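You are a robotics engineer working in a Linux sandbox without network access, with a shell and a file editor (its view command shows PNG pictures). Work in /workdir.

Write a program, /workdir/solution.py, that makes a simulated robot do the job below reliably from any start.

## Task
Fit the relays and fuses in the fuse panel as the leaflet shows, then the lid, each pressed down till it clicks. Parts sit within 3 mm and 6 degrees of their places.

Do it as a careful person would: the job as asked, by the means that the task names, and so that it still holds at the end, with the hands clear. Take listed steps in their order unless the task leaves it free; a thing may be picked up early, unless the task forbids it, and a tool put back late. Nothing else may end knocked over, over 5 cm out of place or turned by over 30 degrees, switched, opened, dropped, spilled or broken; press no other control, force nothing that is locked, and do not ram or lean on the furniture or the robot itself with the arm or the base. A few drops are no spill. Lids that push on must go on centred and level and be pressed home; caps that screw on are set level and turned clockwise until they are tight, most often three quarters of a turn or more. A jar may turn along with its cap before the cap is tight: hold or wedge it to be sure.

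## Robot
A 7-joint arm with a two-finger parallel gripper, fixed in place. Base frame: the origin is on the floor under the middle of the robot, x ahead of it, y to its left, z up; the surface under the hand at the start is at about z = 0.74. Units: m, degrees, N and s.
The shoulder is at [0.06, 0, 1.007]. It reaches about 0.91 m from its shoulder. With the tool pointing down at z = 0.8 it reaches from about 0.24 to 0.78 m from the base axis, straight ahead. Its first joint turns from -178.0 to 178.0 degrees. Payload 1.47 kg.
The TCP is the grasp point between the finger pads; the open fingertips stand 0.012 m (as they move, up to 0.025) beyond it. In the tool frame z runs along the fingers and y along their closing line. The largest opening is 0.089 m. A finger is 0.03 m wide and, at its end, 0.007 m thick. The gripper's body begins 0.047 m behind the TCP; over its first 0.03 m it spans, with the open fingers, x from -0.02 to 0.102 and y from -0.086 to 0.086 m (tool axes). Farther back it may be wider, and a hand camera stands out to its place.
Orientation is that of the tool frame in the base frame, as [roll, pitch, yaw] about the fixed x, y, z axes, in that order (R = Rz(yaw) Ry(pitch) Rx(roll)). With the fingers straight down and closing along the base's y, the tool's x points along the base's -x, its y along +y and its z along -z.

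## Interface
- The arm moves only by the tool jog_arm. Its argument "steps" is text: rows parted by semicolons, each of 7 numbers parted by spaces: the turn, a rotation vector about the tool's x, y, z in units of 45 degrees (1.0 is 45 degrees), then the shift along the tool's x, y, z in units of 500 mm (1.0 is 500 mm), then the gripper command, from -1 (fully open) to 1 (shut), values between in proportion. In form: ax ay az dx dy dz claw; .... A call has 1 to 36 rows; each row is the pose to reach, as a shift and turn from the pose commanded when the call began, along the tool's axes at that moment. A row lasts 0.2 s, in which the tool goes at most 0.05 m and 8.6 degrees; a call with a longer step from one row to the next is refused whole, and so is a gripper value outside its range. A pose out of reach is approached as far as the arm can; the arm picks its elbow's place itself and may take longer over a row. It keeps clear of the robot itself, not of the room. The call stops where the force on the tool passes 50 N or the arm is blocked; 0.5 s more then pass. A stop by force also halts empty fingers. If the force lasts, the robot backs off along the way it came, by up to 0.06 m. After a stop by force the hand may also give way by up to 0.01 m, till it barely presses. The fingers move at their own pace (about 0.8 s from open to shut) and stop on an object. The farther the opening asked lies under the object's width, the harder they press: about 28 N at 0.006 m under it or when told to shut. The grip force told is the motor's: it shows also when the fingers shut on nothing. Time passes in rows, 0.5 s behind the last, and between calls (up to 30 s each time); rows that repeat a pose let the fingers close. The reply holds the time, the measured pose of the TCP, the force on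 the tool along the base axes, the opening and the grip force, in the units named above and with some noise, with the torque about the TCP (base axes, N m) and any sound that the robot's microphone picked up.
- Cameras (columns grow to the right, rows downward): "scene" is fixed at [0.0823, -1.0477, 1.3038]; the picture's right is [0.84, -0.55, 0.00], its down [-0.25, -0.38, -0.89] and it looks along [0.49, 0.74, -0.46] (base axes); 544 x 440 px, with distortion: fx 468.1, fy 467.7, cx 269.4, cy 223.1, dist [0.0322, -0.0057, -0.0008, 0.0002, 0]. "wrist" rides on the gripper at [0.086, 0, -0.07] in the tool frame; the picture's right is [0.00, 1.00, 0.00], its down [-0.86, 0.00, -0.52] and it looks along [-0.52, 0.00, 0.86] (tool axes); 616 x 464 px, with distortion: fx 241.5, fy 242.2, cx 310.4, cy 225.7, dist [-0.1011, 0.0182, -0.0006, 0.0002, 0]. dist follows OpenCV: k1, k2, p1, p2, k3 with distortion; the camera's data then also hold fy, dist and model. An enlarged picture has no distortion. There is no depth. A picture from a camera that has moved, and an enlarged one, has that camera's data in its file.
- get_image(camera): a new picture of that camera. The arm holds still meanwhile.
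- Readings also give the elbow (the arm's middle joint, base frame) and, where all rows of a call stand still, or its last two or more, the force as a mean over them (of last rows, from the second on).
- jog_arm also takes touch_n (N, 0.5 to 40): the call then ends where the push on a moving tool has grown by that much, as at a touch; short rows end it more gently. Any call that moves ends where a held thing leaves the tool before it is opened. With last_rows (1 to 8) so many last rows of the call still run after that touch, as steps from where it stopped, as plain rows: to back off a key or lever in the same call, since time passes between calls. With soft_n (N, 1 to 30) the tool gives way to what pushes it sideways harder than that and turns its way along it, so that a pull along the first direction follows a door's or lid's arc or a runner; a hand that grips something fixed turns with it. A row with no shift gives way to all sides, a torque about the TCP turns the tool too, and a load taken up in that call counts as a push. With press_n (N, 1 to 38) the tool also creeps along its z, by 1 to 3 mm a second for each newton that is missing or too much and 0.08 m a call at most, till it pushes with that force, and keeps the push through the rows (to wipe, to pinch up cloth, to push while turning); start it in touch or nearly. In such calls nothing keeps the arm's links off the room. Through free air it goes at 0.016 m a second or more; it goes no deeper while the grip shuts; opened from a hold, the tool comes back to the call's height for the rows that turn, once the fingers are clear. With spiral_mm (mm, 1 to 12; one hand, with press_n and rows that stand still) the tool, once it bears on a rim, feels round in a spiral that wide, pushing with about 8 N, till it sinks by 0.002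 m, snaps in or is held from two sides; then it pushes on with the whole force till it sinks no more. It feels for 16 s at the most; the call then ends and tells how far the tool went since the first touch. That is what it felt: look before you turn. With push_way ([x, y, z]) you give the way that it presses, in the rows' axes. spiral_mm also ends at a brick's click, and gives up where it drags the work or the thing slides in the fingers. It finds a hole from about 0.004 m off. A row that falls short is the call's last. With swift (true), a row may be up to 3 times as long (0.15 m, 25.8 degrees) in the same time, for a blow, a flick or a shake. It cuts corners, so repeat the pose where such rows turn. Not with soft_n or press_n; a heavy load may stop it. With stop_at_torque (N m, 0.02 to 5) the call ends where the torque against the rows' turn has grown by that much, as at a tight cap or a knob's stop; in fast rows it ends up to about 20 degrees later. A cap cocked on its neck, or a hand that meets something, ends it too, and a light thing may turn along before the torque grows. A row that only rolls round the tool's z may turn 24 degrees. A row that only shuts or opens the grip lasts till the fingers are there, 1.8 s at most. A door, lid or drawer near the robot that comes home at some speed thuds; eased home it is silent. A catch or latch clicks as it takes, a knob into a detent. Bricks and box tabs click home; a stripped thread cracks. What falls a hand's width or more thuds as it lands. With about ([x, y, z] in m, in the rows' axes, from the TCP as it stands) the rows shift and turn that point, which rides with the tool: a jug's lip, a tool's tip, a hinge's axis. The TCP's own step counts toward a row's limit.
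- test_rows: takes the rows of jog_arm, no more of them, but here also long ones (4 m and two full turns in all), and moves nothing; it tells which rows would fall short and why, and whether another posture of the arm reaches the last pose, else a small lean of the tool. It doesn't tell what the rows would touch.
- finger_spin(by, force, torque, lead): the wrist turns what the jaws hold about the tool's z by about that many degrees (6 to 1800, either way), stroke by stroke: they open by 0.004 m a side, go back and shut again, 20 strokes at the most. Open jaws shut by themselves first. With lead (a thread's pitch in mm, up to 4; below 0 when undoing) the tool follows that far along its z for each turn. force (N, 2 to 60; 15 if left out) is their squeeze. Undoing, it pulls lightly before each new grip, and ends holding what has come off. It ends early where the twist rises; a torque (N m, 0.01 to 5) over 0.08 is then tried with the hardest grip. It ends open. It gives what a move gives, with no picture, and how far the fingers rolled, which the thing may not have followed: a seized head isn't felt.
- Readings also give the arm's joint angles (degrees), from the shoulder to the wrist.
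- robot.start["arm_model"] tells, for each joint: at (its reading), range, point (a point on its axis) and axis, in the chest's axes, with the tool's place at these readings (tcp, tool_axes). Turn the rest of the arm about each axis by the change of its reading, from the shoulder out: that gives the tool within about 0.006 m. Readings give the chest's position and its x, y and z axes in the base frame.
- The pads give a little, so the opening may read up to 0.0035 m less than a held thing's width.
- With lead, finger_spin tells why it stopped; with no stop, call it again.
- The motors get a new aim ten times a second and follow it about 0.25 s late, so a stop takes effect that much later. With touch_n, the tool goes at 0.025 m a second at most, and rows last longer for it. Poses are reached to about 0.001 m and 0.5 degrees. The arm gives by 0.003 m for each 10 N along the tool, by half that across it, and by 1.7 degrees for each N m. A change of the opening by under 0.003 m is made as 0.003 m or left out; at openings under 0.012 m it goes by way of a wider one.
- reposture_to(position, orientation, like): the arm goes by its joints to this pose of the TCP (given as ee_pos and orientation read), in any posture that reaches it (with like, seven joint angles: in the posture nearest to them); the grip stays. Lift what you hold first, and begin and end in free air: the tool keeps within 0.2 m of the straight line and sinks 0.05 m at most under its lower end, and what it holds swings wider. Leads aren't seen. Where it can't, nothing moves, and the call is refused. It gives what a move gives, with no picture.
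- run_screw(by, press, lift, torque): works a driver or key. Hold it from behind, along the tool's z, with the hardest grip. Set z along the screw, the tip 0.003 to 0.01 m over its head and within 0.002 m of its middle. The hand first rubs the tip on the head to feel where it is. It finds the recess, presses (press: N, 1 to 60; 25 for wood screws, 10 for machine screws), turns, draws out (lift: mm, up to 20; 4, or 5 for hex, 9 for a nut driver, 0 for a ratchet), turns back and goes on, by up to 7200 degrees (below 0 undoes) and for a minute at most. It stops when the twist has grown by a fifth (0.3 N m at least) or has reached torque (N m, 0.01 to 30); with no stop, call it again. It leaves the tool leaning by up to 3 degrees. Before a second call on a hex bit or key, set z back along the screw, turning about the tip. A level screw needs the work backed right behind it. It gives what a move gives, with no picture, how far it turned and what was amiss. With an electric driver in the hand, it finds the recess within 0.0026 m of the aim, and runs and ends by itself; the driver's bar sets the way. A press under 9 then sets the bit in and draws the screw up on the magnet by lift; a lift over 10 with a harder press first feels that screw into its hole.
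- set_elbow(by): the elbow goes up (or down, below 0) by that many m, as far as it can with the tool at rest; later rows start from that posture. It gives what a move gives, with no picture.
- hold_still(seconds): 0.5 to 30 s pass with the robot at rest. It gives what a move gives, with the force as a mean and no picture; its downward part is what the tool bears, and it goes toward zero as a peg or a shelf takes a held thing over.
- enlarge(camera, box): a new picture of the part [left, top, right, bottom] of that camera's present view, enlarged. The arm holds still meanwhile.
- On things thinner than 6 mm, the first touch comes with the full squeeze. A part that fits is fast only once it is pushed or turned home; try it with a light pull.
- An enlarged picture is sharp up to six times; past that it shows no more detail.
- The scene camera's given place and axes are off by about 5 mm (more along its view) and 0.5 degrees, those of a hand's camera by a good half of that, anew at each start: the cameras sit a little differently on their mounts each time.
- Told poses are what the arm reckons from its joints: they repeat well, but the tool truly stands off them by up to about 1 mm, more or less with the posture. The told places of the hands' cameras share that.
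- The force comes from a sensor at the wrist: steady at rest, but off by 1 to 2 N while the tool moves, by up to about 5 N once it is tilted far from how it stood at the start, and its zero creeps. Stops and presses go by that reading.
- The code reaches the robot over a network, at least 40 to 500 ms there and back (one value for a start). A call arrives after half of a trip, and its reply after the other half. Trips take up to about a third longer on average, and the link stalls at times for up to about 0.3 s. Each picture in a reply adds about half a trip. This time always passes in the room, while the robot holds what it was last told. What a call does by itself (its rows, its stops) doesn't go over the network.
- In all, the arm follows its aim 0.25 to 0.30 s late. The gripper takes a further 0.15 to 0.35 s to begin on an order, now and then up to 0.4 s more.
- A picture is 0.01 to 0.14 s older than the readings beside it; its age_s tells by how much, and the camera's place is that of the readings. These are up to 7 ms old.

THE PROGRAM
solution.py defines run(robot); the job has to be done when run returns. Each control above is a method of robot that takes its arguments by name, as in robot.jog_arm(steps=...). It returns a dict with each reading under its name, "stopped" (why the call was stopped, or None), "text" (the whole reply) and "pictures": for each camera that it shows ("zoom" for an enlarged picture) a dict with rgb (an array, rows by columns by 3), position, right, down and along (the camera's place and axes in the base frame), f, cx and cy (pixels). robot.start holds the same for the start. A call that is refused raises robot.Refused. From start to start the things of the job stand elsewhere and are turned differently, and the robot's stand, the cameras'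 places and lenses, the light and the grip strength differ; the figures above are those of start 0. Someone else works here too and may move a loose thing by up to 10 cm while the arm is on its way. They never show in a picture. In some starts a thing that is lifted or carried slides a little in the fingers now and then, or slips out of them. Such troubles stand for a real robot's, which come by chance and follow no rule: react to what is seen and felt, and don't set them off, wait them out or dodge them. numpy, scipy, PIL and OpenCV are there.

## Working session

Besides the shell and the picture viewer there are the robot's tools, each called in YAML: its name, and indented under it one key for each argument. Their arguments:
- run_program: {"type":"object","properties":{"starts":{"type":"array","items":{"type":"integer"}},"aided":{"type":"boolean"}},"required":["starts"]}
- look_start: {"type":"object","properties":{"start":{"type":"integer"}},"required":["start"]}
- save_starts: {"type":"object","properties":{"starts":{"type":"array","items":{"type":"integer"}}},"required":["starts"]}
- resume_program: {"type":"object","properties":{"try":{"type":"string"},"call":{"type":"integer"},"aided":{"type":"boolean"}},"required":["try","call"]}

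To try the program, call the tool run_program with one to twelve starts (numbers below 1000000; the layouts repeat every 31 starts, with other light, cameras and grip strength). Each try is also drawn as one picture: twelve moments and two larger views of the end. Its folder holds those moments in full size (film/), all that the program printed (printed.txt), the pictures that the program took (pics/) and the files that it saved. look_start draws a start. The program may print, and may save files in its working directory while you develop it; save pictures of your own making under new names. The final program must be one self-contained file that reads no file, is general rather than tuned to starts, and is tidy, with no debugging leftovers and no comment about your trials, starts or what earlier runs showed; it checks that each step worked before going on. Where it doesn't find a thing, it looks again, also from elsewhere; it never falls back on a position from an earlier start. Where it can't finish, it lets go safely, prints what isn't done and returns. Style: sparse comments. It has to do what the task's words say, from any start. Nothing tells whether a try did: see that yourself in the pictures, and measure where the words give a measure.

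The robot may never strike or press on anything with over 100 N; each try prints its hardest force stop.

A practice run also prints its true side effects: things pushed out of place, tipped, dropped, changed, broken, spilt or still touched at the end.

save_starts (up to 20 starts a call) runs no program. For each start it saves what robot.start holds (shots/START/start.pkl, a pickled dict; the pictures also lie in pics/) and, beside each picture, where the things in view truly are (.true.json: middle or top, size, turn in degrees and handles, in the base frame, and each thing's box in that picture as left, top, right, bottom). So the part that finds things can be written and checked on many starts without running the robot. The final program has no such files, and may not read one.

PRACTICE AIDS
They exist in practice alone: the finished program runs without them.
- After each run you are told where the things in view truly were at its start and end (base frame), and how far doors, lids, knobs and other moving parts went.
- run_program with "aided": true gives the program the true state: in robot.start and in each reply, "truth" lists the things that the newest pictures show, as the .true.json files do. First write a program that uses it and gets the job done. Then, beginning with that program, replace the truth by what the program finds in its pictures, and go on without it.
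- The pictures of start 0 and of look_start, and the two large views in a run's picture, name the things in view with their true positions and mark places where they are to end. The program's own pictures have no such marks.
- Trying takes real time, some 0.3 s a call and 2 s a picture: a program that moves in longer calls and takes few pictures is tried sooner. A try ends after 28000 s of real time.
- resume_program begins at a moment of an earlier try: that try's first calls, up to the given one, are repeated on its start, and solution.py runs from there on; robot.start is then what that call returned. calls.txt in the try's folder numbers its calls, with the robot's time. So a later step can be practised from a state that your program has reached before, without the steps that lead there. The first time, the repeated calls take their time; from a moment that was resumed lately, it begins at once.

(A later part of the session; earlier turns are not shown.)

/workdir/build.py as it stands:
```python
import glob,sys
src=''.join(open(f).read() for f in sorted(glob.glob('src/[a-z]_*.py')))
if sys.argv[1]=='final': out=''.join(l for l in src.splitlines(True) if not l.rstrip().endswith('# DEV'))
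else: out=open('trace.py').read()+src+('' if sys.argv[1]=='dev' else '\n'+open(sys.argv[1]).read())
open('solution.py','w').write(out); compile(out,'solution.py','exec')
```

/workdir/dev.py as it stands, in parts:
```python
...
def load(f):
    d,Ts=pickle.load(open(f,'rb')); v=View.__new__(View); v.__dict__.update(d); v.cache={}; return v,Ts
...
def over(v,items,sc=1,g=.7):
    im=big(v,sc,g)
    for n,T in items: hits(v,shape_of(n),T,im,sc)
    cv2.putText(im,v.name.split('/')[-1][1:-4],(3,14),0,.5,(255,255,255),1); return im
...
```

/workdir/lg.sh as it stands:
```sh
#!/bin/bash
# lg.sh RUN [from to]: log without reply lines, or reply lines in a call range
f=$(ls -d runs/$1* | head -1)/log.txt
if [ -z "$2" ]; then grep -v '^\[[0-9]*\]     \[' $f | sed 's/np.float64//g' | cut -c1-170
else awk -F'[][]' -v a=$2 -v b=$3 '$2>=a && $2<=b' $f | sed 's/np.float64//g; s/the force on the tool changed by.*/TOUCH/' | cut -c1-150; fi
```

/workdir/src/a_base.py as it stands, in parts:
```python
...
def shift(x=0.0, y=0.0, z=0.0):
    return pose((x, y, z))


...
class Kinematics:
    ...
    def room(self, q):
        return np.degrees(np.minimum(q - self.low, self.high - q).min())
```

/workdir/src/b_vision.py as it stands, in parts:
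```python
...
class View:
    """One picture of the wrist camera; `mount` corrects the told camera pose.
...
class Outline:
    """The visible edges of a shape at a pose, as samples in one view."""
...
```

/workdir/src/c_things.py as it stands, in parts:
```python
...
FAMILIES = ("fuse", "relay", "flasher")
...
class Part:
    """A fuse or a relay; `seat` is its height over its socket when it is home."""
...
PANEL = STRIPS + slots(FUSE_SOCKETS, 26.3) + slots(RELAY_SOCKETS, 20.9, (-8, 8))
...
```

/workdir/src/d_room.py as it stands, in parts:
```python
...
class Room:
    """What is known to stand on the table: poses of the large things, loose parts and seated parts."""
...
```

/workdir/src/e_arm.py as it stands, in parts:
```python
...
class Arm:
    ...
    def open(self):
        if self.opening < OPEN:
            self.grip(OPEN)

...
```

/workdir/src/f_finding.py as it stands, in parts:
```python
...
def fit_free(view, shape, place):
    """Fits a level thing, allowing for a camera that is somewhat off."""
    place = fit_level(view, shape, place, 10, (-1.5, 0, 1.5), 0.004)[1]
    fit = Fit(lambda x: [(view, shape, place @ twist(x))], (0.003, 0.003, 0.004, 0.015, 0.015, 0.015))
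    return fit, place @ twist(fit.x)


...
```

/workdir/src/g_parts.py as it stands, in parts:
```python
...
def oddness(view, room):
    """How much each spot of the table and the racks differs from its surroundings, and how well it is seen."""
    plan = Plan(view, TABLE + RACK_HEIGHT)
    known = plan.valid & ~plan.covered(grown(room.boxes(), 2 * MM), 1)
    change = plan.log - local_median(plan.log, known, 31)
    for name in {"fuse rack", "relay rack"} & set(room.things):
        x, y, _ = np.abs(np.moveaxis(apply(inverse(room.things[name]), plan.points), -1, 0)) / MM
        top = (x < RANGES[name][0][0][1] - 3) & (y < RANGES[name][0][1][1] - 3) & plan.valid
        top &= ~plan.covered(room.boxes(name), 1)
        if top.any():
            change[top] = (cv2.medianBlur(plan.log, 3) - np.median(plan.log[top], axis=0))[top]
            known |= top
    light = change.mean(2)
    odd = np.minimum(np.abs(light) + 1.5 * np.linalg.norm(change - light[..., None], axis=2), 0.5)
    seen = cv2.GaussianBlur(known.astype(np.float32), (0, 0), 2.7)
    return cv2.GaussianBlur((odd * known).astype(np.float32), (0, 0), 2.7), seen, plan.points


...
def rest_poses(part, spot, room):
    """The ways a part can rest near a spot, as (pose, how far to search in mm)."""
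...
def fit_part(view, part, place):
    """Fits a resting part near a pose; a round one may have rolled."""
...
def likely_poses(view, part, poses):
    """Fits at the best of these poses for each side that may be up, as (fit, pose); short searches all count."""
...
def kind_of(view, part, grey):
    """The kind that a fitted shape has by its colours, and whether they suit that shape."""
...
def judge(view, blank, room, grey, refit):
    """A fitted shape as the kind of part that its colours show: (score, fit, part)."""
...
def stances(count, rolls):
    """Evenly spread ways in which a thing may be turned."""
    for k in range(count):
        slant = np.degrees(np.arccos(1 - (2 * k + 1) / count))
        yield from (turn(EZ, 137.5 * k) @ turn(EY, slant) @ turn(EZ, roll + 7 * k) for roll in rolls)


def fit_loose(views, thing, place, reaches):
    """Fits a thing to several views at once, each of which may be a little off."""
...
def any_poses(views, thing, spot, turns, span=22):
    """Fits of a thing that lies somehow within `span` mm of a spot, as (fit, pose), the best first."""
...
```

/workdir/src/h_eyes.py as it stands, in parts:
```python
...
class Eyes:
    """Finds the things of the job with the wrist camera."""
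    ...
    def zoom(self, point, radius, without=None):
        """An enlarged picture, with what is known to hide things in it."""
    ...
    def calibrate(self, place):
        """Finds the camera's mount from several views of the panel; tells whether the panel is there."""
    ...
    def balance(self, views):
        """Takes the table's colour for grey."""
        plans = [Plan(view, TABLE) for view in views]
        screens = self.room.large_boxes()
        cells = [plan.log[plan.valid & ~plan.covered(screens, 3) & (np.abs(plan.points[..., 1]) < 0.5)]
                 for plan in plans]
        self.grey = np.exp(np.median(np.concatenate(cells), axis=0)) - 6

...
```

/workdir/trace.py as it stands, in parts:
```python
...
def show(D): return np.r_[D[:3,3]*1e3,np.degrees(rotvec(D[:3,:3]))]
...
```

```bash
cd /workdir && grep -v '^\[[0-9]*\]     \[' runs/043*/log.txt | grep -v "travel\|heights\|floor" | sed 's/np.float64//g' | cut -c1-170 | head -60; bash lg.sh 043 8 16
```

```text
[0] PLAN lid seat [ 700.4  -596.28  740.34    0.      0.     36.59] grip [ 695.14 -589.21  828.53  131.93  -66.37   58.74] 0.014 0.034 None
[6] recheck lid 0.782 44.8 [ 0.33  0.19 -0.31  0.    0.    0.02] True
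[11] took lid 14 21.5 [-1.46 -0.33  1.39 -0.23  0.   -0.06]
[12] TROUBLE the lid has slipped out
[21] lid fit 0.957 240 [ 698.43 -594.11  738.37    0.44    0.61   36.73] TRUE panel  [0.1 1.2 1.6] tilt 0 vs 1
[21] PLAN lid seat [ 698.43 -594.11  738.37    0.44    0.61   36.73] grip [ 694.24 -587.38  826.64  132.39  -66.12   57.82] 0.014 0.034 None
[23] recheck lid 0.94 63.3 [-0.73  0.8   0.07 -0.    0.    0.03] True
[28] took lid 14 21.1 [-0.21  0.29  0.11 -0.07 -0.1  -0.18]
[31] DROP -30 -150 60
[33] TROUBLE slip 1
[44] lid fit 0.824 202 [ 589.57 -388.12  773.08   14.79  -12.28   54.87] TRUE panel  [-0.1  0.6 -0.2] tilt 19 vs 18
[44] PLAN lid seat [ 589.57 -388.12  773.08   14.79  -12.28   54.87] grip [ 583.93 -414.62  854.13 -154.25   48.09    2.43] 0.014 0.034 None
[46] recheck lid 0.769 42.8 [-0.22  1.17 -0.3   0.06  0.03  0.2 ] True
[51] took lid 14 22.2 [ 0.18  0.36  1.47  0.39  0.15 -0.53]
[56] DROP 1 2 0
[58] TROUBLE slip 0
[67] lid fit 0.881 225 [ 605.51 -249.28  760.19    0.86   -0.49   -0.3 ] TRUE panel  [-0.2  0.8  0.8] tilt 0 vs 1
[67] PLAN lid seat [ 605.51 -249.28  760.19    0.86   -0.49   -0.3 ] grip [ 604.78 -250.55  845.64 -127.42 -126.76   -1.49] 0.014 0.034 None
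[69] recheck lid 0.795 44.8 [ 0.14 -0.21 -0.02 -0.   -0.   -0.19] True
[74] took lid 14 24 [-0.05 -0.12  0.71 -0.41 -0.16 -0.19]
[77] TROUBLE test misfit
[91] lid fit 0.889 233 [ 455.65 -200.46  739.42    0.48    0.32   -0.32] TRUE panel  [0.1 0.8 0.6] tilt 0 vs 1
[91] PLAN lid seat [ 455.65 -200.46  739.42    0.48    0.32   -0.32] grip [ 456.13 -201.18  824.88 -127.23 -126.52   -0.18] 0.014 0.034 None
[93] recheck lid 0.829 48.8 [-0.07 -0.12 -0.27  0.   -0.   -0.08] True
[98] took lid 14 23.4 [-0.52  0.36  1.4  -0.02  0.32  0.2 ]
[102] inspect [((0.72), 20), ((0.7), 19), ((0.7), 19), ((0.75), 22), ((0.61), 13)] [-0.13 -1.23  0.22 -1.33  0.06 -0.26] TRUE panel  [0.4 2.  0.2] tilt 1 vs 2
[102] aim [-0.27 -1.48 49.78 -1.55 -0.14 -0.21]
[104] inspect [((0.81), 26)] [-0.08 -1.33 -0.64 -0.77  0.06 -0.14] TRUE panel  [0.3 2.9 0.9] tilt 1 vs 1
[104] aim [-0.25 -1.02  2.94 -0.83  0.12 -0.34]
[106] touch [-0.52 -1.25 -5.75  0.17  0.03  0.06]
[107] spiral [  0.55  -1.54 -15.05  -0.03  -0.07  -0.85] [0.12 0.   5.54]
[116] pressed on -0.987 [ 1.77 -0.66  4.76]
[118] seat lid True -0.987
[8]     [ 695.2 -588.4  831.9] F [ 0.1 -0.4 -0.1] w 0.034
[9]     [ 695.6 -588.7  825.1] F [ 0.4 -0.4  0.4] w 0.034 stopped in row 5: TOUCH
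[9] floor -2.74
[10]     [ 695.6 -588.6  826. ] F [ 0.3 -0.3 -0.2] w 0.034
[11]     [ 695.6 -588.7  826.2] F [ 0.2 -0.4 -0. ] w 0.014
[11] took lid 14 21.5 [-1.46 -0.33  1.39 -0.23  0.   -0.06]
[12]     [ 695.6 -588.7  844.3] F [ 0.4 -0.4 -0.1] w 0.006 stopped in row 5: the held thing left the tool; the commande
[12] TROUBLE the lid has slipped out
[13]     [ 695.6 -588.6  844.2] F [ 0.4 -0.5 -0.1] w 0.014
[14]     [ 695.8 -589.   864.2] F [ 0.2 -0.2 -0.4] w 0.014
[15]     [ 695.6 -588.8  864.4] F [ 0.2 -0.4 -0.3] w 0.0888
[16]     [ 664.6 -495.9  998.9] F [ 0.1 -0.1  0. ] w 0.0888
[16] travel 7 drift 11.3 [-24.   44.6 -18.4  63.1 -12.8  43.   43.6]
```

```bash
cd /workdir && python3 build.py final && python3 lint.py; awk 'length>120{print FILENAME":"FNR": "length}' solution.py; grep -n "DEV\|trace\|keep(\|truth\|pickle" solution.py; cp solution.py old/final_b.py; cp -r src old/src_043; diff old/final_a.py solution.py | grep -c '^[<>]'; grep -n -B3 -A3 "^# -.* handling" solution.py
```

```text
undefined set()
attrs set()
unused []
70:    cosine = (np.trace(a[:3, :3].T @ b[:3, :3]) - 1) / 2
117
1937-        return grip and (grip, "drag")
1938-
1939-
1940:# ---------------------------------------------------------------- handling
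1941-
1942-PINCH = 8 * MM
1943-HOVER = 3 * MM
```

run_program:
  starts: [135,138,144,149,152,153]

```text
start 135: the program ran to its end; ended at 1973 s after 891 calls; force stops 0; side effects: none; picture: runs/044_start135/film.png
truly, at the start (base frame, m): blue sixty amp fuse middle [0.521, -0.005, 0.744], turned -103.0 degrees; yellow twenty amp fuse middle [0.76, 0.143, 0.744], turned 154.0 degrees; orange forty amp fuse middle [0.408, -0.055, 0.744], turned 157.0 degrees; green thirty amp fuse middle [0.472, 0.136, 0.744], turned 39.0 degrees; yellow twenty amp fuse middle [0.328, 0.13, 0.744], turned -97.0 degrees; red fifty amp fuse middle [0.518, 0.34, 0.744], turned 97.0 degrees; green thirty amp fuse middle [0.709, 0.043, 0.744], turned -65.0 degrees; yellow twenty amp fuse middle [0.691, 0.134, 0.744], turned 53.0 degrees; orange forty amp fuse middle [0.766, 0.21, 0.744], turned -19.0 degrees; black relay middle [0.371, -0.135, 0.754], turned 147.0 degrees; white relay middle [0.463, 0.047, 0.754], turned 60.0 degrees; black relay middle [0.506, -0.085, 0.754], turned 159.0 degrees; purple relay middle [0.416, -0.385, 0.754], turned 85.0 degrees; flasher relay middle [0.63, -0.554, 0.754], turned 41.0 degrees; panel lid middle [0.652, -0.311, 0.777], turned -100.0 degrees
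truly, at the end (base frame, m): blue sixty amp fuse middle [0.582, 0.038, 0.779], turned -90.0 degrees; yellow twenty amp fuse middle [0.581, -0.116, 0.779], turned -90.0 degrees; orange forty amp fuse middle [0.581, -0.138, 0.779], turned -90.0 degrees; green thirty amp fuse middle [0.581, -0.028, 0.779], turned -90.0 degrees; yellow twenty amp fuse middle [0.581, 0.016, 0.779], turned -90.0 degrees; red fifty amp fuse middle [0.581, -0.072, 0.779], turned -90.0 degrees; green thirty amp fuse middle [0.581, -0.094, 0.779], turned -90.0 degrees; yellow twenty amp fuse middle [0.581, -0.05, 0.779], turned -90.0 degrees; orange forty amp fuse middle [0.581, -0.006, 0.779], turned -90.0 degrees; black relay middle [0.632, 0.032, 0.782], turned -90.0 degrees; white relay middle [0.632, -0.009, 0.783], turned 90.0 degrees; black relay middle [0.632, -0.05, 0.782], turned -90.0 degrees; purple relay middle [0.632, -0.091, 0.782], turned -90.0 degrees; flasher relay middle [0.632, -0.132, 0.785], turned -90.0 degrees; panel lid middle [0.605, -0.05, 0.797], turned -90.0 degrees; leaflet middle [0.918, -0.032, 0.873], turned -86.0 degrees

start 138: the program ran to its end; ended at 2082 s after 962 calls; force stops 0; side effects: none; picture: runs/044_start138/film.png
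truly, at the start (base frame, m): blue sixty amp fuse middle [0.607, 0.151, 0.744], turned 171.0 degrees; yellow twenty amp fuse middle [0.436, 0.305, 0.744], turned -28.0 degrees; orange forty amp fuse middle [0.789, 0.104, 0.744], turned 144.0 degrees; green thirty amp fuse middle [0.488, 0.181, 0.744], turned -1.0 degrees; yellow twenty amp fuse middle [0.516, 0.355, 0.744], turned -110.0 degrees; red fifty amp fuse middle [0.557, -0.055, 0.744], turned -89.0 degrees; green thirty amp fuse middle [0.54, 0.132, 0.744], turned -114.0 degrees; yellow twenty amp fuse middle [0.787, 0.039, 0.744], turned 179.0 degrees; orange forty amp fuse middle [0.814, 0.184, 0.744], turned 31.0 degrees; black relay middle [0.753, -0.186, 0.754], turned -163.0 degrees; white relay middle [0.526, -0.533, 0.754], turned 110.0 degrees; black relay middle [0.527, 0.065, 0.754], turned 98.0 degrees; purple relay middle [0.415, -0.316, 0.754], turned -19.0 degrees; flasher relay middle [0.47, -0.359, 0.754], turned 180.0 degrees; panel lid middle [0.742, -0.354, 0.777], turned 135.0 degrees
truly, at the end (base frame, m): blue sixty amp fuse middle [0.632, 0.088, 0.779], turned 90.0 degrees; yellow twenty amp fuse middle [0.63, 0.066, 0.779], turned -90.0 degrees; orange forty amp fuse middle [0.631, -0.088, 0.779], turned -90.0 degrees; green thirty amp fuse middle [0.631, 0.022, 0.779], turned -90.0 degrees; yellow twenty amp fuse middle [0.631, 0.0, 0.78], turned -90.0 degrees; red fifty amp fuse middle [0.631, -0.022, 0.779], turned -90.0 degrees; green thirty amp fuse middle [0.631, -0.044, 0.779], turned -90.0 degrees; yellow twenty amp fuse middle [0.631, -0.066, 0.779], turned -90.0 degrees; orange forty amp fuse middle [0.631, 0.044, 0.779], turned -90.0 degrees; black relay middle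 [0.682, 0.0, 0.782], turned -90.0 degrees; white relay middle [0.682, 0.041, 0.782], turned -90.0 degrees; black relay middle [0.682, 0.082, 0.782], turned -90.0 degrees; purple relay middle [0.682, -0.041, 0.783], turned -90.0 degrees; flasher relay middle [0.682, -0.082, 0.785], turned -90.0 degrees; panel lid middle [0.655, 0.0, 0.797], turned 90.0 degrees; leaflet middle [0.97, 0.118, 0.873], turned -96.0 degrees

start 144: the program ran to its end; ended at 2560 s after 1048 calls; force stops 0; side effects: none; picture: runs/044_start144/film.png
truly, at the start (base frame, m): blue sixty amp fuse middle [0.717, 0.078, 0.744], turned 131.0 degrees; yellow twenty amp fuse middle [0.514, 0.369, 0.744], turned 152.0 degrees; orange forty amp fuse middle [0.451, -0.089, 0.744], turned 162.0 degrees; green thirty amp fuse middle [0.518, 0.081, 0.744], turned 18.0 degrees; yellow twenty amp fuse middle [0.456, 0.034, 0.744], turned -132.0 degrees; red fifty amp fuse middle [0.726, 0.338, 0.744], turned -149.0 degrees; green thirty amp fuse middle [0.728, -0.036, 0.744], turned -23.0 degrees; yellow twenty amp fuse middle [0.427, 0.116, 0.744], turned -106.0 degrees; orange forty amp fuse middle [0.755, 0.203, 0.744], turned 154.0 degrees; black relay middle [0.453, -0.489, 0.754], turned 88.0 degrees; white relay middle [0.399, -0.336, 0.754], turned -68.0 degrees; black relay middle [0.466, -0.346, 0.754], turned -120.0 degrees; purple relay middle [0.563, -0.562, 0.754], turned -141.0 degrees; flasher relay middle [0.705, -0.161, 0.754], turned -47.0 degrees; panel lid middle [0.68, -0.334, 0.777], turned -71.0 degrees
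truly, at the end (base frame, m): blue sixty amp fuse middle [0.581, 0.038, 0.779], turned 90.0 degrees; yellow twenty amp fuse middle [0.581, 0.016, 0.779], turned -90.0 degrees; orange forty amp fuse middle [0.581, -0.006, 0.779], turned -90.0 degrees; green thirty amp fuse middle [0.581, -0.028, 0.779], turned -90.0 degrees; yellow twenty amp fuse middle [0.582, -0.116, 0.779], turned -90.0 degrees; red fifty amp fuse middle [0.581, -0.072, 0.78], turned -90.0 degrees; green thirty amp fuse middle [0.58, -0.094, 0.779], turned -90.0 degrees; yellow twenty amp fuse middle [0.581, -0.05, 0.779], turned -90.0 degrees; orange forty amp fuse middle [0.581, -0.138, 0.779], turned -90.0 degrees; black relay middle [0.632, 0.032, 0.782], turned -90.0 degrees; white relay middle [0.632, -0.009, 0.783], turned -90.0 degrees; black relay middle [0.632, -0.05, 0.783], turned -90.0 degrees; purple relay middle [0.632, -0.091, 0.782], turned -90.0 degrees; flasher relay middle [0.632, -0.132, 0.785], turned -90.0 degrees; panel lid middle [0.605, -0.05, 0.797], turned -90.0 degrees; leaflet middle [0.9, 0.122, 0.873], turned -91.0 degrees

start 149: the program ran to its end; ended at 2251 s after 1018 calls; force stops 0; side effects: none; picture: runs/044_start149/film.png
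truly, at the start (base frame, m): blue sixty amp fuse middle [0.426, -0.115, 0.744], turned 110.0 degrees; yellow twenty amp fuse middle [0.525, 0.345, 0.744], turned -30.0 degrees; orange forty amp fuse middle [0.585, 0.098, 0.745], turned 68.0 degrees; green thirty amp fuse middle [0.444, 0.052, 0.744], turned -8.0 degrees; yellow twenty amp fuse middle [0.698, 0.116, 0.744], turned 179.0 degrees; red fifty amp fuse middle [0.737, 0.026, 0.744], turned -104.0 degrees; green thirty amp fuse middle [0.741, -0.079, 0.744], turned 172.0 degrees; yellow twenty amp fuse middle [0.813, 0.216, 0.744], turned 147.0 degrees; orange forty amp fuse middle [0.452, 0.149, 0.744], turned 103.0 degrees; black relay middle [0.345, -0.401, 0.754], turned -24.0 degrees; white relay middle [0.373, -0.554, 0.754], turned -119.0 degrees; black relay middle [0.358, -0.27, 0.754], turned -108.0 degrees; purple relay middle [0.416, -0.382, 0.754], turned 143.0 degrees; flasher relay middle [0.501, -0.019, 0.754], turned 59.0 degrees; panel lid middle [0.669, -0.327, 0.777], turned -86.0 degrees
truly, at the end (base frame, m): blue sixty amp fuse middle [0.58, 0.038, 0.779], turned 90.0 degrees; yellow twenty amp fuse middle [0.581, 0.016, 0.779], turned -90.0 degrees; orange forty amp fuse middle [0.581, -0.138, 0.779], turned -90.0 degrees; green thirty amp fuse middle [0.581, -0.028, 0.779], turned -90.0 degrees; yellow twenty amp fuse middle [0.581, -0.05, 0.779], turned -90.0 degrees; red fifty amp fuse middle [0.581, -0.072, 0.779], turned -90.0 degrees; green thirty amp fuse middle [0.581, -0.094, 0.78], turned -90.0 degrees; yellow twenty amp fuse middle [0.581, -0.116, 0.779], turned -90.0 degrees; orange forty amp fuse middle [0.581, -0.006, 0.779], turned -90.0 degrees; black relay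 middle [0.632, -0.05, 0.782], turned -90.0 degrees; white relay middle [0.632, -0.008, 0.782], turned -90.0 degrees; black relay middle [0.632, 0.032, 0.783], turned -90.0 degrees; purple relay middle [0.632, -0.091, 0.782], turned -90.0 degrees; flasher relay middle [0.632, -0.132, 0.785], turned -90.0 degrees; panel lid middle [0.605, -0.05, 0.797], turned -90.0 degrees; leaflet middle [0.895, -0.055, 0.873], turned -84.0 degrees

start 152: the program ran to its end; ended at 2094 s after 942 calls; force stops 0; side effects: none; picture: runs/044_start152/film.png
truly, at the start (base frame, m): blue sixty amp fuse middle [0.744, -0.058, 0.744], turned 10.0 degrees; yellow twenty amp fuse middle [0.372, 0.001, 0.744], turned -140.0 degrees; orange forty amp fuse middle [0.746, 0.13, 0.744], turned -30.0 degrees; green thirty amp fuse middle [0.669, 0.194, 0.744], turned -19.0 degrees; yellow twenty amp fuse middle [0.501, 0.387, 0.744], turned 49.0 degrees; red fifty amp fuse middle [0.757, 0.37, 0.744], turned 35.0 degrees; green thirty amp fuse middle [0.769, -0.005, 0.744], turned 21.0 degrees; yellow twenty amp fuse middle [0.441, -0.013, 0.744], turned 30.0 degrees; orange forty amp fuse middle [0.702, 0.042, 0.744], turned -133.0 degrees; black relay middle [0.407, -0.381, 0.754], turned 102.0 degrees; white relay middle [0.458, -0.446, 0.754], turned -111.0 degrees; black relay middle [0.466, -0.156, 0.754], turned -38.0 degrees; purple relay middle [0.355, -0.224, 0.754], turned -37.0 degrees; flasher relay middle [0.814, -0.195, 0.754], turned -30.0 degrees; panel lid middle [0.691, -0.457, 0.777], turned 111.0 degrees
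truly, at the end (base frame, m): blue sixty amp fuse middle [0.581, 0.038, 0.779], turned 90.0 degrees; yellow twenty amp fuse middle [0.581, -0.116, 0.779], turned -90.0 degrees; orange forty amp fuse middle [0.581, -0.006, 0.779], turned -90.0 degrees; green thirty amp fuse middle [0.581, -0.028, 0.779], turned -90.0 degrees; yellow twenty amp fuse middle [0.581, 0.016, 0.779], turned -90.0 degrees; red fifty amp fuse middle [0.58, -0.072, 0.779], turned -90.0 degrees; green thirty amp fuse middle [0.582, -0.094, 0.779], turned -90.0 degrees; yellow twenty amp fuse middle [0.582, -0.05, 0.779], turned -90.0 degrees; orange forty amp fuse middle [0.581, -0.138, 0.779], turned -90.0 degrees; black relay middle [0.632, -0.05, 0.782], turned -90.0 degrees; white relay middle [0.632, -0.009, 0.783], turned -90.0 degrees; black relay middle [0.632, 0.032, 0.782], turned -90.0 degrees; purple relay middle [0.632, -0.091, 0.782], turned -90.0 degrees; flasher relay middle [0.632, -0.132, 0.785], turned -90.0 degrees; panel lid middle [0.605, -0.05, 0.797], turned 90.0 degrees; leaflet middle [0.92, 0.076, 0.873], turned -90.0 degrees

start 153: the program ran to its end; ended at 2528 s after 1027 calls; force stops 0; side effects: none; picture: runs/044_start153/film.png
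truly, at the start (base frame, m): blue sixty amp fuse middle [0.476, -0.037, 0.744], turned 64.0 degrees; yellow twenty amp fuse middle [0.629, 0.333, 0.744], turned -46.0 degrees; orange forty amp fuse middle [0.415, 0.201, 0.744], turned 31.0 degrees; green thirty amp fuse middle [0.711, -0.066, 0.744], turned 167.0 degrees; yellow twenty amp fuse middle [0.438, 0.131, 0.744], turned -55.0 degrees; red fifty amp fuse middle [0.753, 0.161, 0.744], turned 66.0 degrees; green thirty amp fuse middle [0.755, 0.001, 0.744], turned 18.0 degrees; yellow twenty amp fuse middle [0.764, 0.316, 0.744], turned -6.0 degrees; orange forty amp fuse middle [0.687, 0.258, 0.744], turned -82.0 degrees; black relay middle [0.641, -0.241, 0.754], turned 9.0 degrees; white relay middle [0.369, -0.187, 0.754], turned 54.0 degrees; black relay middle [0.444, 0.037, 0.754], turned -34.0 degrees; purple relay middle [0.403, -0.533, 0.754], turned 110.0 degrees; flasher relay middle [0.44, -0.256, 0.754], turned -53.0 degrees; panel lid middle [0.644, -0.401, 0.777], turned 76.0 degrees
truly, at the end (base frame, m): blue sixty amp fuse middle [0.581, 0.038, 0.779], turned 90.0 degrees; yellow twenty amp fuse middle [0.581, -0.116, 0.779], turned 90.0 degrees; orange forty amp fuse middle [0.582, -0.138, 0.779], turned -90.0 degrees; green thirty amp fuse middle [0.581, -0.094, 0.779], turned -90.0 degrees; yellow twenty amp fuse middle [0.581, -0.05, 0.779], turned -90.0 degrees; red fifty amp fuse middle [0.581, -0.072, 0.779], turned -90.0 degrees; green thirty amp fuse middle [0.58, -0.028, 0.779], turned -90.0 degrees; yellow twenty amp fuse middle [0.581, 0.016, 0.779], turned -90.0 degrees; orange forty amp fuse middle [0.581, -0.006, 0.779], turned -90.0 degrees; black relay middle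 [0.632, -0.05, 0.782], turned 90.0 degrees; white relay middle [0.632, -0.009, 0.782], turned -90.0 degrees; black relay middle [0.632, 0.032, 0.782], turned -90.0 degrees; purple relay middle [0.632, -0.091, 0.782], turned -90.0 degrees; flasher relay middle [0.632, -0.132, 0.785], turned -90.0 degrees; panel lid middle [0.605, -0.05, 0.797], turned 90.0 degrees; leaflet middle [0.9, 0.039, 0.873], turned -90.0 degrees
```

run_program:
  starts: [157,159,160,162,176,177]

```text
start 157: the program ran to its end; ended at 2667 s after 1123 calls; force stops 1, the hardest at 50 N; side effects: none; picture: runs/045_start157/film.png
truly, at the start (base frame, m): blue sixty amp fuse middle [0.509, -0.042, 0.744], turned -112.0 degrees; yellow twenty amp fuse middle [0.459, -0.096, 0.744], turned 11.0 degrees; orange forty amp fuse middle [0.772, 0.245, 0.744], turned 41.0 degrees; green thirty amp fuse middle [0.778, -0.032, 0.744], turned 117.0 degrees; yellow twenty amp fuse middle [0.416, 0.082, 0.744], turned 136.0 degrees; red fifty amp fuse middle [0.534, 0.323, 0.744], turned 32.0 degrees; green thirty amp fuse middle [0.421, 0.182, 0.744], turned 102.0 degrees; yellow twenty amp fuse middle [0.735, 0.07, 0.744], turned -24.0 degrees; orange forty amp fuse middle [0.472, 0.237, 0.744], turned 104.0 degrees; black relay middle [0.533, -0.166, 0.754], turned -178.0 degrees; white relay middle [0.452, -0.387, 0.754], turned -39.0 degrees; black relay middle [0.803, -0.105, 0.754], turned 28.0 degrees; purple relay middle [0.496, -0.221, 0.754], turned -49.0 degrees; flasher relay middle [0.755, -0.221, 0.754], turned -80.0 degrees; panel lid middle [0.729, -0.572, 0.777], turned -138.0 degrees
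truly, at the end (base frame, m): blue sixty amp fuse middle [0.631, -0.012, 0.779], turned -90.0 degrees; yellow twenty amp fuse middle [0.632, -0.166, 0.779], turned -90.0 degrees; orange forty amp fuse middle [0.631, -0.056, 0.78], turned -90.0 degrees; green thirty amp fuse middle [0.631, -0.144, 0.779], turned -90.0 degrees; yellow twenty amp fuse middle [0.63, -0.034, 0.78], turned -90.0 degrees; red fifty amp fuse middle [0.631, -0.122, 0.779], turned -90.0 degrees; green thirty amp fuse middle [0.631, -0.078, 0.779], turned -90.0 degrees; yellow twenty amp fuse middle [0.631, -0.1, 0.779], turned -90.0 degrees; orange forty amp fuse middle [0.631, -0.188, 0.78], turned -90.0 degrees; black relay middle [0.682, -0.018, 0.782], turned -90.0 degrees; white relay middle [0.682, -0.059, 0.782], turned -90.0 degrees; black relay middle [0.682, -0.1, 0.782], turned 90.0 degrees; purple relay middle [0.682, -0.141, 0.782], turned -90.0 degrees; flasher relay middle [0.682, -0.182, 0.785], turned -90.0 degrees; panel lid middle [0.655, -0.1, 0.797], turned -90.0 degrees; leaflet middle [0.954, -0.106, 0.873], turned -88.0 degrees

start 159: the program ran to its end; ended at 2211 s after 980 calls; force stops 0; side effects: none; picture: runs/045_start159/film.png
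truly, at the start (base frame, m): blue sixty amp fuse middle [0.449, 0.09, 0.744], turned -64.0 degrees; yellow twenty amp fuse middle [0.669, 0.447, 0.744], turned -172.0 degrees; orange forty amp fuse middle [0.74, 0.285, 0.744], turned 5.0 degrees; green thirty amp fuse middle [0.499, -0.01, 0.744], turned 65.0 degrees; yellow twenty amp fuse middle [0.701, 0.175, 0.744], turned 90.0 degrees; red fifty amp fuse middle [0.401, 0.268, 0.744], turned 78.0 degrees; green thirty amp fuse middle [0.551, 0.467, 0.744], turned 108.0 degrees; yellow twenty amp fuse middle [0.511, 0.181, 0.744], turned -157.0 degrees; orange forty amp fuse middle [0.6, 0.202, 0.747], turned 98.0 degrees; black relay middle [0.612, -0.531, 0.754], turned -175.0 degrees; white relay middle [0.378, -0.339, 0.754], turned 91.0 degrees; black relay middle [0.678, -0.126, 0.754], turned 47.0 degrees; purple relay middle [0.429, -0.265, 0.754], turned 159.0 degrees; flasher relay middle [0.47, -0.092, 0.754], turned 175.0 degrees; panel lid middle [0.658, -0.323, 0.777], turned 87.0 degrees
truly, at the end (base frame, m): blue sixty amp fuse middle [0.581, 0.138, 0.779], turned 90.0 degrees; yellow twenty amp fuse middle [0.581, 0.116, 0.779], turned -90.0 degrees; orange forty amp fuse middle [0.581, 0.094, 0.779], turned -90.0 degrees; green thirty amp fuse middle [0.581, 0.006, 0.779], turned -90.0 degrees; yellow twenty amp fuse middle [0.581, 0.05, 0.779], turned -90.0 degrees; red fifty amp fuse middle [0.581, 0.028, 0.779], turned -90.0 degrees; green thirty amp fuse middle [0.58, 0.072, 0.78], turned -90.0 degrees; yellow twenty amp fuse middle [0.582, -0.016, 0.779], turned -90.0 degrees; orange forty amp fuse middle [0.581, -0.038, 0.779], turned -90.0 degrees; black relay middle [0.632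, 0.05, 0.783], turned -90.0 degrees; white relay middle [0.632, 0.091, 0.782], turned -90.0 degrees; black relay middle [0.632, 0.132, 0.782], turned -90.0 degrees; purple relay middle [0.632, 0.009, 0.782], turned 90.0 degrees; flasher relay middle [0.632, -0.032, 0.785], turned 90.0 degrees; panel lid middle [0.605, 0.05, 0.797], turned 90.0 degrees; leaflet middle [0.892, 0.027, 0.873], turned -81.0 degrees

start 160: the program ran to its end; ended at 2225 s after 987 calls; force stops 1, the hardest at 50 N; side effects: none; picture: runs/045_start160/film.png
truly, at the start (base frame, m): blue sixty amp fuse middle [0.424, 0.147, 0.744], turned 5.0 degrees; yellow twenty amp fuse middle [0.718, -0.015, 0.744], turned 67.0 degrees; orange forty amp fuse middle [0.616, 0.232, 0.744], turned -43.0 degrees; green thirty amp fuse middle [0.434, -0.067, 0.744], turned 115.0 degrees; yellow twenty amp fuse middle [0.751, -0.225, 0.744], turned -71.0 degrees; red fifty amp fuse middle [0.504, -0.131, 0.744], turned 102.0 degrees; green thirty amp fuse middle [0.705, 0.157, 0.744], turned -78.0 degrees; yellow twenty amp fuse middle [0.469, -0.002, 0.744], turned 174.0 degrees; orange forty amp fuse middle [0.744, -0.089, 0.744], turned 155.0 degrees; black relay middle [0.443, -0.203, 0.754], turned 130.0 degrees; white relay middle [0.467, -0.279, 0.754], turned 117.0 degrees; black relay middle [0.451, -0.38, 0.754], turned -34.0 degrees; purple relay middle [0.625, -0.422, 0.754], turned -18.0 degrees; flasher relay middle [0.385, -0.714, 0.754], turned -18.0 degrees; panel lid middle [0.674, -0.582, 0.777], turned -77.0 degrees
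truly, at the end (base frame, m): blue sixty amp fuse middle [0.581, -0.162, 0.779], turned 90.0 degrees; yellow twenty amp fuse middle [0.581, -0.25, 0.779], turned -90.0 degrees; orange forty amp fuse middle [0.582, -0.206, 0.779], turned -90.0 degrees; green thirty amp fuse middle [0.582, -0.294, 0.779], turned -90.0 degrees; yellow twenty amp fuse middle [0.581, -0.316, 0.779], turned -90.0 degrees; red fifty amp fuse middle [0.582, -0.272, 0.779], turned -90.0 degrees; green thirty amp fuse middle [0.581, -0.228, 0.779], turned -90.0 degrees; yellow twenty amp fuse middle [0.581, -0.184, 0.779], turned -90.0 degrees; orange forty amp fuse middle [0.581, -0.338, 0.779], turned -90.0 degrees; black relay middle [0.633, -0.25, 0.783], turned -90.0 degrees; white relay middle [0.632, -0.209, 0.782], turned -90.0 degrees; black relay middle [0.632, -0.168, 0.783], turned -90.0 degrees; purple relay middle [0.632, -0.291, 0.782], turned -90.0 degrees; flasher relay middle [0.632, -0.332, 0.785], turned -90.0 degrees; panel lid middle [0.605, -0.25, 0.797], turned -90.0 degrees; leaflet middle [0.913, -0.147, 0.873], turned -93.0 degrees

start 162: the program ran to its end; ended at 1988 s after 863 calls; force stops 0; side effects: none; picture: runs/045_start162/film.png
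truly, at the start (base frame, m): blue sixty amp fuse middle [0.662, 0.386, 0.744], turned 132.0 degrees; yellow twenty amp fuse middle [0.449, 0.205, 0.744], turned 21.0 degrees; orange forty amp fuse middle [0.483, -0.08, 0.744], turned -32.0 degrees; green thirty amp fuse middle [0.483, 0.382, 0.744], turned -81.0 degrees; yellow twenty amp fuse middle [0.428, 0.03, 0.744], turned 149.0 degrees; red fifty amp fuse middle [0.479, 0.116, 0.744], turned 170.0 degrees; green thirty amp fuse middle [0.696, 0.25, 0.744], turned -131.0 degrees; yellow twenty amp fuse middle [0.489, 0.005, 0.744], turned 25.0 degrees; orange forty amp fuse middle [0.713, 0.12, 0.744], turned -51.0 degrees; black relay middle [0.369, -0.265, 0.754], turned -2.0 degrees; white relay middle [0.407, -0.367, 0.754], turned 98.0 degrees; black relay middle [0.737, -0.021, 0.754], turned -126.0 degrees; purple relay middle [0.39, -0.449, 0.754], turned -34.0 degrees; flasher relay middle [0.53, -0.37, 0.766], turned -90.0 degrees; panel lid middle [0.7, -0.424, 0.777], turned 153.0 degrees
truly, at the end (base frame, m): blue sixty amp fuse middle [0.581, 0.038, 0.779], turned 90.0 degrees; yellow twenty amp fuse middle [0.581, -0.116, 0.779], turned -90.0 degrees; orange forty amp fuse middle [0.581, -0.138, 0.779], turned -90.0 degrees; green thirty amp fuse middle [0.581, -0.028, 0.779], turned -90.0 degrees; yellow twenty amp fuse middle [0.581, 0.016, 0.779], turned -90.0 degrees; red fifty amp fuse middle [0.581, -0.072, 0.779], turned -90.0 degrees; green thirty amp fuse middle [0.581, -0.094, 0.779], turned -90.0 degrees; yellow twenty amp fuse middle [0.581, -0.05, 0.779], turned -90.0 degrees; orange forty amp fuse middle [0.581, -0.006, 0.779], turned -90.0 degrees; black relay middle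 [0.632, 0.032, 0.783], turned 90.0 degrees; white relay middle [0.632, -0.009, 0.782], turned -90.0 degrees; black relay middle [0.632, -0.05, 0.782], turned 90.0 degrees; purple relay middle [0.633, -0.091, 0.782], turned 90.0 degrees; flasher relay middle [0.632, -0.132, 0.785], turned -90.0 degrees; panel lid middle [0.605, -0.05, 0.797], turned 90.0 degrees; leaflet middle [0.91, -0.015, 0.873], turned -86.0 degrees

start 176: the program ran to its end; ended at 2380 s after 1031 calls; force stops 1, the hardest at 50 N; side effects: none; picture: runs/045_start176/film.png
truly, at the start (base frame, m): blue sixty amp fuse middle [0.616, 0.25, 0.746], turned 76.0 degrees; yellow twenty amp fuse middle [0.523, 0.201, 0.744], turned 93.0 degrees; orange forty amp fuse middle [0.742, 0.165, 0.744], turned 92.0 degrees; green thirty amp fuse middle [0.703, 0.292, 0.744], turned 62.0 degrees; yellow twenty amp fuse middle [0.662, 0.552, 0.744], turned -150.0 degrees; red fifty amp fuse middle [0.688, 0.382, 0.744], turned 85.0 degrees; green thirty amp fuse middle [0.566, 0.54, 0.744], turned -165.0 degrees; yellow twenty amp fuse middle [0.411, 0.149, 0.744], turned 99.0 degrees; orange forty amp fuse middle [0.722, 0.208, 0.744], turned -164.0 degrees; black relay middle [0.477, 0.126, 0.754], turned 42.0 degrees; white relay middle [0.718, 0.088, 0.754], turned 65.0 degrees; black relay middle [0.489, -0.027, 0.754], turned 85.0 degrees; purple relay middle [0.428, -0.371, 0.754], turned -94.0 degrees; flasher relay middle [0.421, -0.076, 0.754], turned 160.0 degrees; panel lid middle [0.708, -0.365, 0.777], turned 100.0 degrees
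truly, at the end (base frame, m): blue sixty amp fuse middle [0.581, 0.188, 0.779], turned -90.0 degrees; yellow twenty amp fuse middle [0.581, 0.034, 0.779], turned -90.0 degrees; orange forty amp fuse middle [0.581, 0.144, 0.779], turned -90.0 degrees; green thirty amp fuse middle [0.582, 0.056, 0.779], turned -90.0 degrees; yellow twenty amp fuse middle [0.581, 0.1, 0.779], turned -90.0 degrees; red fifty amp fuse middle [0.58, 0.078, 0.779], turned -90.0 degrees; green thirty amp fuse middle [0.58, 0.122, 0.779], turned -90.0 degrees; yellow twenty amp fuse middle [0.581, 0.166, 0.779], turned -90.0 degrees; orange forty amp fuse middle [0.582, 0.012, 0.779], turned -90.0 degrees; black relay middle [0.632, 0.182, 0.782], turned -90.0 degrees; white relay middle [0.632, 0.141, 0.782], turned -90.0 degrees; black relay middle [0.632, 0.1, 0.783], turned 90.0 degrees; purple relay middle [0.632, 0.059, 0.782], turned -90.0 degrees; flasher relay middle [0.632, 0.018, 0.785], turned -90.0 degrees; panel lid middle [0.605, 0.1, 0.797], turned 90.0 degrees; leaflet middle [0.912, 0.197, 0.873], turned -95.0 degrees

start 177: the program ran to its end; ended at 8908 s after 2792 calls; force stops 0; side effects: none; picture: runs/045_start177/film.png
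truly, at the start (base frame, m): blue sixty amp fuse middle [0.766, 0.102, 0.744], turned 66.0 degrees; yellow twenty amp fuse middle [0.394, 0.049, 0.744], turned 135.0 degrees; orange forty amp fuse middle [0.427, -0.077, 0.744], turned -130.0 degrees; green thirty amp fuse middle [0.451, 0.089, 0.744], turned -174.0 degrees; yellow twenty amp fuse middle [0.741, -0.073, 0.744], turned 175.0 degrees; red fifty amp fuse middle [0.747, -0.203, 0.744], turned 35.0 degrees; green thirty amp fuse middle [0.682, 0.105, 0.744], turned 85.0 degrees; yellow twenty amp fuse middle [0.713, 0.014, 0.744], turned 93.0 degrees; orange forty amp fuse middle [0.389, -0.155, 0.744], turned 173.0 degrees; black relay middle [0.374, -0.605, 0.754], turned -9.0 degrees; white relay middle [0.499, -0.216, 0.754], turned -55.0 degrees; black relay middle [0.689, -0.426, 0.754], turned 3.0 degrees; purple relay middle [0.416, -0.552, 0.754], turned -152.0 degrees; flasher relay middle [0.478, -0.379, 0.754], turned -113.0 degrees; panel lid middle [0.701, -0.596, 0.777], turned -53.0 degrees
truly, at the end (base frame, m): blue sixty amp fuse middle [0.766, 0.102, 0.744], turned 66.0 degrees; yellow twenty amp fuse middle [0.394, 0.049, 0.744], turned 135.0 degrees; orange forty amp fuse middle [0.427, -0.077, 0.744], turned -130.0 degrees; green thirty amp fuse middle [0.451, 0.089, 0.744], turned -174.0 degrees; yellow twenty amp fuse middle [0.741, -0.073, 0.744], turned 175.0 degrees; red fifty amp fuse middle [0.747, -0.203, 0.744], turned 35.0 degrees; green thirty amp fuse middle [0.682, 0.105, 0.744], turned 85.0 degrees; yellow twenty amp fuse middle [0.713, 0.014, 0.744], turned 93.0 degrees; orange forty amp fuse middle [0.389, -0.155, 0.744], turned 173.0 degrees; black relay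 middle [0.631, -0.168, 0.783], turned -90.0 degrees; white relay middle [0.499, -0.216, 0.754], turned -55.0 degrees; black relay middle [0.632, -0.25, 0.782], turned -90.0 degrees; purple relay middle [0.416, -0.552, 0.754], turned -152.0 degrees; flasher relay middle [0.478, -0.379, 0.754], turned -113.0 degrees; panel lid middle [0.701, -0.596, 0.777], turned -53.0 degrees; leaflet middle [0.907, -0.218, 0.873], turned -95.0 degrees
Stopped: no flasher relay is to be seen. Not fitted: flasher relay, purple relay, white relay, yellow fuse, yellow fuse, yellow fuse, green fuse, green fuse, orange fuse, orange fuse, red fuse, blue fuse, lid.
```

```bash
cd /workdir; ls runs/045_start177/pics | wc -l; ls runs/045_start177/pics | head -8; f=$(ls runs/045_start177/pics/*zoom*.json | head -1); cat $f; cat t18.py
```

```text
1900
000_scene.json
000_scene.png
000_wrist.json
000_wrist.png
004_wrist.json
004_wrist.png
007_wrist.json
007_wrist.png
{"position": [0.5906, -0.2508, 1.1962], "right": [-0.0046, -1.0, 0.0007], "down": [-0.9994, 0.0046, -0.0346], "along": [0.0346, -0.001, -0.9994], "f": 798.2, "cx": 309.3, "cy": 228.0, "age_s": 0.041}from dev import *
import dev,sys,time
dev.trace=lambda *a: print('   ',*a)
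run,n=sys.argv[1:3]
S=[(v,d) for v,_,d in K(run,n+'_study')]
d=S[0][1]; room=fill_room(Room(),d['room']); t=time.time()
p=make_out([v for v,_ in S],d['spot'],d['families'],room,d['grey']); print(time.time()-t,p and (p.kind,show(p.place)))
```

```bash
cd /workdir && cat > t27.py <<'EOF'
from dev import *
import json
def pic(f,mount=np.eye(4)):
    d=json.load(open(f)); d['rgb']=cv2.cvtColor(cv2.imread(f[:-4]+'png'),cv2.COLOR_BGR2RGB); v=View(d,mount); v.name='x/_'+os.path.basename(f)[:-1]; return v
def looks(run,P,tol=0.03):
    out=[]
    for f in sorted(glob.glob(f'runs/{run}/pics/*zoom.json'),key=lambda f:int(os.path.basename(f).split('_')[0])):
        d=json.load(open(f)); r=np.array(P)-d['position']
        z=r@d['along']; u=d['cx']+d['f']*(r@d['right'])/z; w=d['cy']+d['f']*(r@d['down'])/z
        if z>0 and np.hypot(u-308,w-232)*z/d['f']<tol and d['f']/z>2500: out.append(f)
    return out
if __name__=='__main__':
    F=looks('045_start177',(0.478,-0.379,0.754)); print(len(F),[os.path.basename(f)[:-10] for f in F])
    ims=[over(pic(f),[],.6,1) for f in F[:12]]
    while len(ims)%4: ims.append(ims[0]*0)
    cv2.imwrite('v/a.png',np.vstack([np.hstack(ims[i:i+4]) for i in range(0,len(ims),4)]))
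EOF
python3 t27.py
```

```text
36 ['107', '109', '111', '114', '575', '577', '579', '581', '1006', '1008', '1010', '1012', '1227', '1229', '1233', '1235', '1458', '1460', '1464', '1466', '1873', '1875', '1877', '1879', '2296', '2298', '2302', '2304', '2521', '2523', '2527', '2529', '2740', '2742', '2744', '2746']
```

View /workdir/v/a.png

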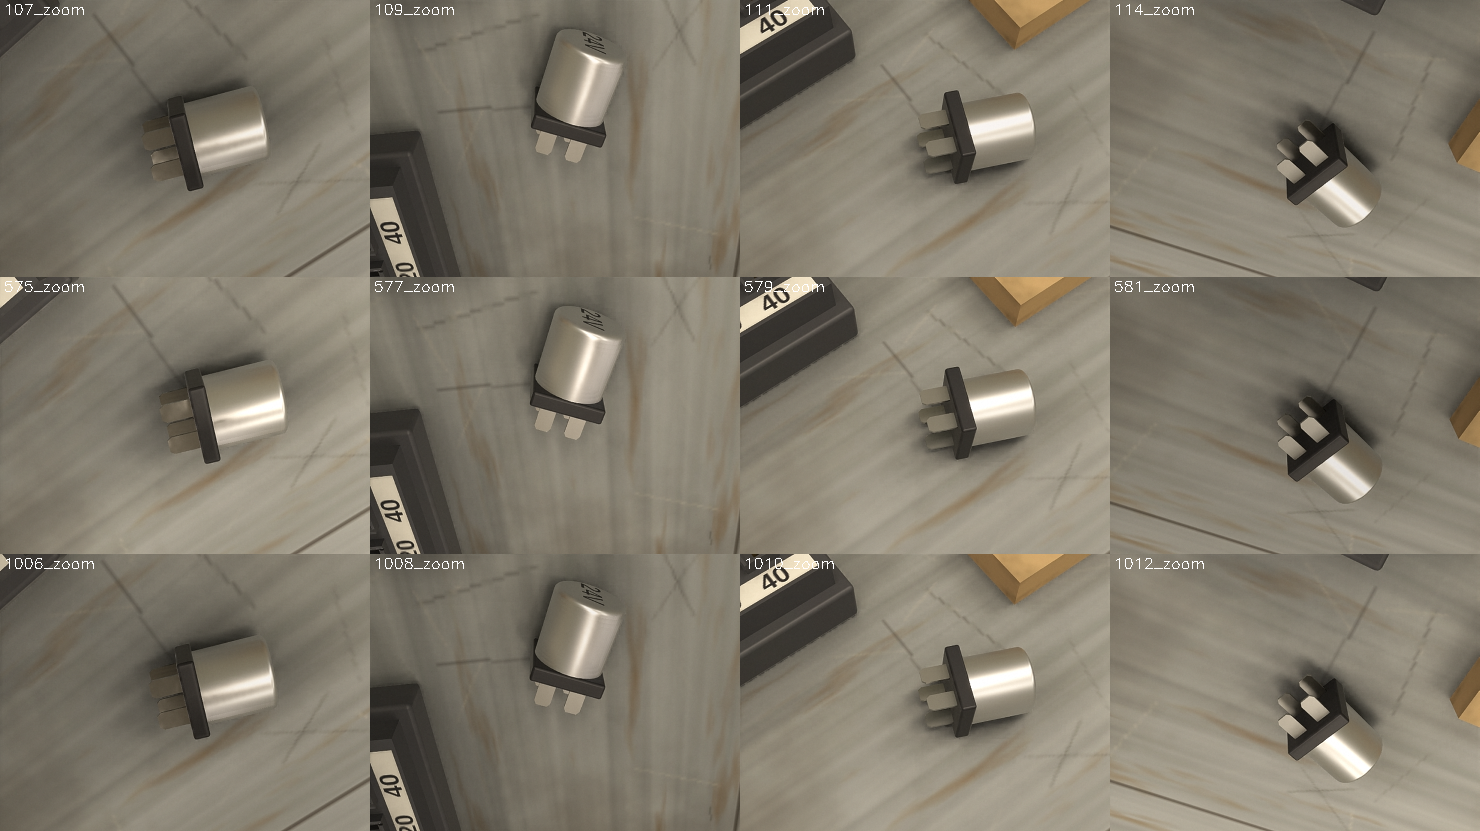

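```bash
cd /workdir && cat > t28.py <<'EOF'
from t27 import *
def files(run,kind): return sorted(glob.glob(f'runs/{run}/pics/*{kind}.json'),key=lambda f:int(os.path.basename(f).split('_')[0]))
def setup(run,px,py):
    place=shift(px,py,.775); S=[]
    for f in files(run,'zoom')[:5]:
        v=pic(f); fit,seen=fit_free(v,PANEL,place)
        if fit.support>.7: S.append((v,seen))
    mount,P=calibrate(S); room=Room()
    room.things={'panel':P,'fuse rack':P@shift(-.0192,.2706,-.019),'relay rack':P@shift(-.0743,-.3198,-.019)}
    e=Eyes(None,room); e.balance([pic(f,mount) for f in files(run,'wrist')[1:6]])
    return mount,room,e.grey
if __name__=='__main__':
    run='045_start177'; mount,room,grey=setup(run,.605,-.25); print(show(mount),grey)
    spot=np.array((0.478,-0.379,0.756)); F=looks(run,spot)
    for i in (0,4):
        vs=[pic(f,mount) for f in F[i:i+4]]
        for fam in FAMILIES:
            blank=Part(fam,None)
            out=[]
            for _,blank.place in likely_poses(vs[0],blank,rest_poses(blank,spot,room)):
                s,fit,p=judge(vs[0],blank,room,grey,lambda part: fit_part(vs[0],part,part.place)); out.append((s,fit.evidence,fit.support,p))
            s,ev,su,p=max(out,key=lambda o:o[0]); print('one',fam,'%.0f %.0f %.2f'%(s,ev,su),p.kind,show(p.place),kind_of(vs[0],p,grey))
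        for fam in FAMILIES[1:]:
            blank=Part(fam,None); out=[]; views=vs[1:]
            for _,blank.place in any_poses(views,blank,spot,stances(110,range(0,180,20))):
                view=max(views,key=lambda view: len(Outline(view,blank.shape,blank.place).points))
                s,fit,p=judge(view,blank,room,grey,lambda part: fit_loose(views,part,part.place,(.6,.4))); out.append((s,fit.evidence,fit.support,p,view))
            s,ev,su,p,view=max(out,key=lambda o:o[0]); print('three',fam,'%.0f %.0f %.2f'%(s,ev,su),p.kind,show(p.place),[kind_of(v,p,grey) for v in views],views.index(view))
            if i==0: cv2.imwrite(f'v/{fam}.png',np.hstack([over(v,[(p.kind,p.place)],.7,1) for v in vs]))
    cv2.imwrite('v/a.png',np.vstack([cv2.imread(f'v/{f}.png') for f in FAMILIES[1:]]))
EOF
python3 t28.py | sed 's/np.True_/T/g; s/np.False_/F/g'
```

```text
[-3.41  0.12 -0.51 -0.2   0.18 -0.21] [106.97  99.56  86.23]
one fuse -32 -2 0.39 yellow [ 472.09 -387.29  744.28   23.23  114.6   114.64] ('blue', F)
one relay 11 11 0.54 black [ 471.74 -387.32  751.08   -0.01   -0.04   66.94] ('black', T)
one flasher -19 11 0.52 flasher [ 471.96 -386.37  751.04    0.04   -0.06   66.67] ('flasher', F)
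three relay 114 144 0.70 white [ 480.53 -368.41  755.19   90.72  -18.64  -17.71] [('white', F), ('white', F), ('white', F)] 2
three flasher 259 259 0.90 flasher [ 480.53 -368.3   754.79   91.47  -18.96  -17.84] [('flasher', T), ('flasher', T), ('flasher', T)] 2
one fuse -32 -2 0.38 yellow [ 470.67 -385.34  761.95 -153.    -94.73    0.07] ('yellow', F)
one relay 11 11 0.54 black [ 471.62 -386.9   750.98    0.03   -0.05  156.79] ('black', T)
one flasher 70 70 0.80 flasher [ 479.94 -368.31  754.05   88.72  -18.7   -17.02] ('flasher', T)
three relay 107 137 0.69 white [ 480.53 -368.39  755.15   90.75  -18.55  -17.5 ] [('white', F), ('white', F), ('white', F)] 2
three flasher 254 254 0.89 flasher [ 480.52 -368.27  754.74   91.4   -19.02  -17.86] [('flasher', T), ('flasher', T), ('flasher', T)] 2
```

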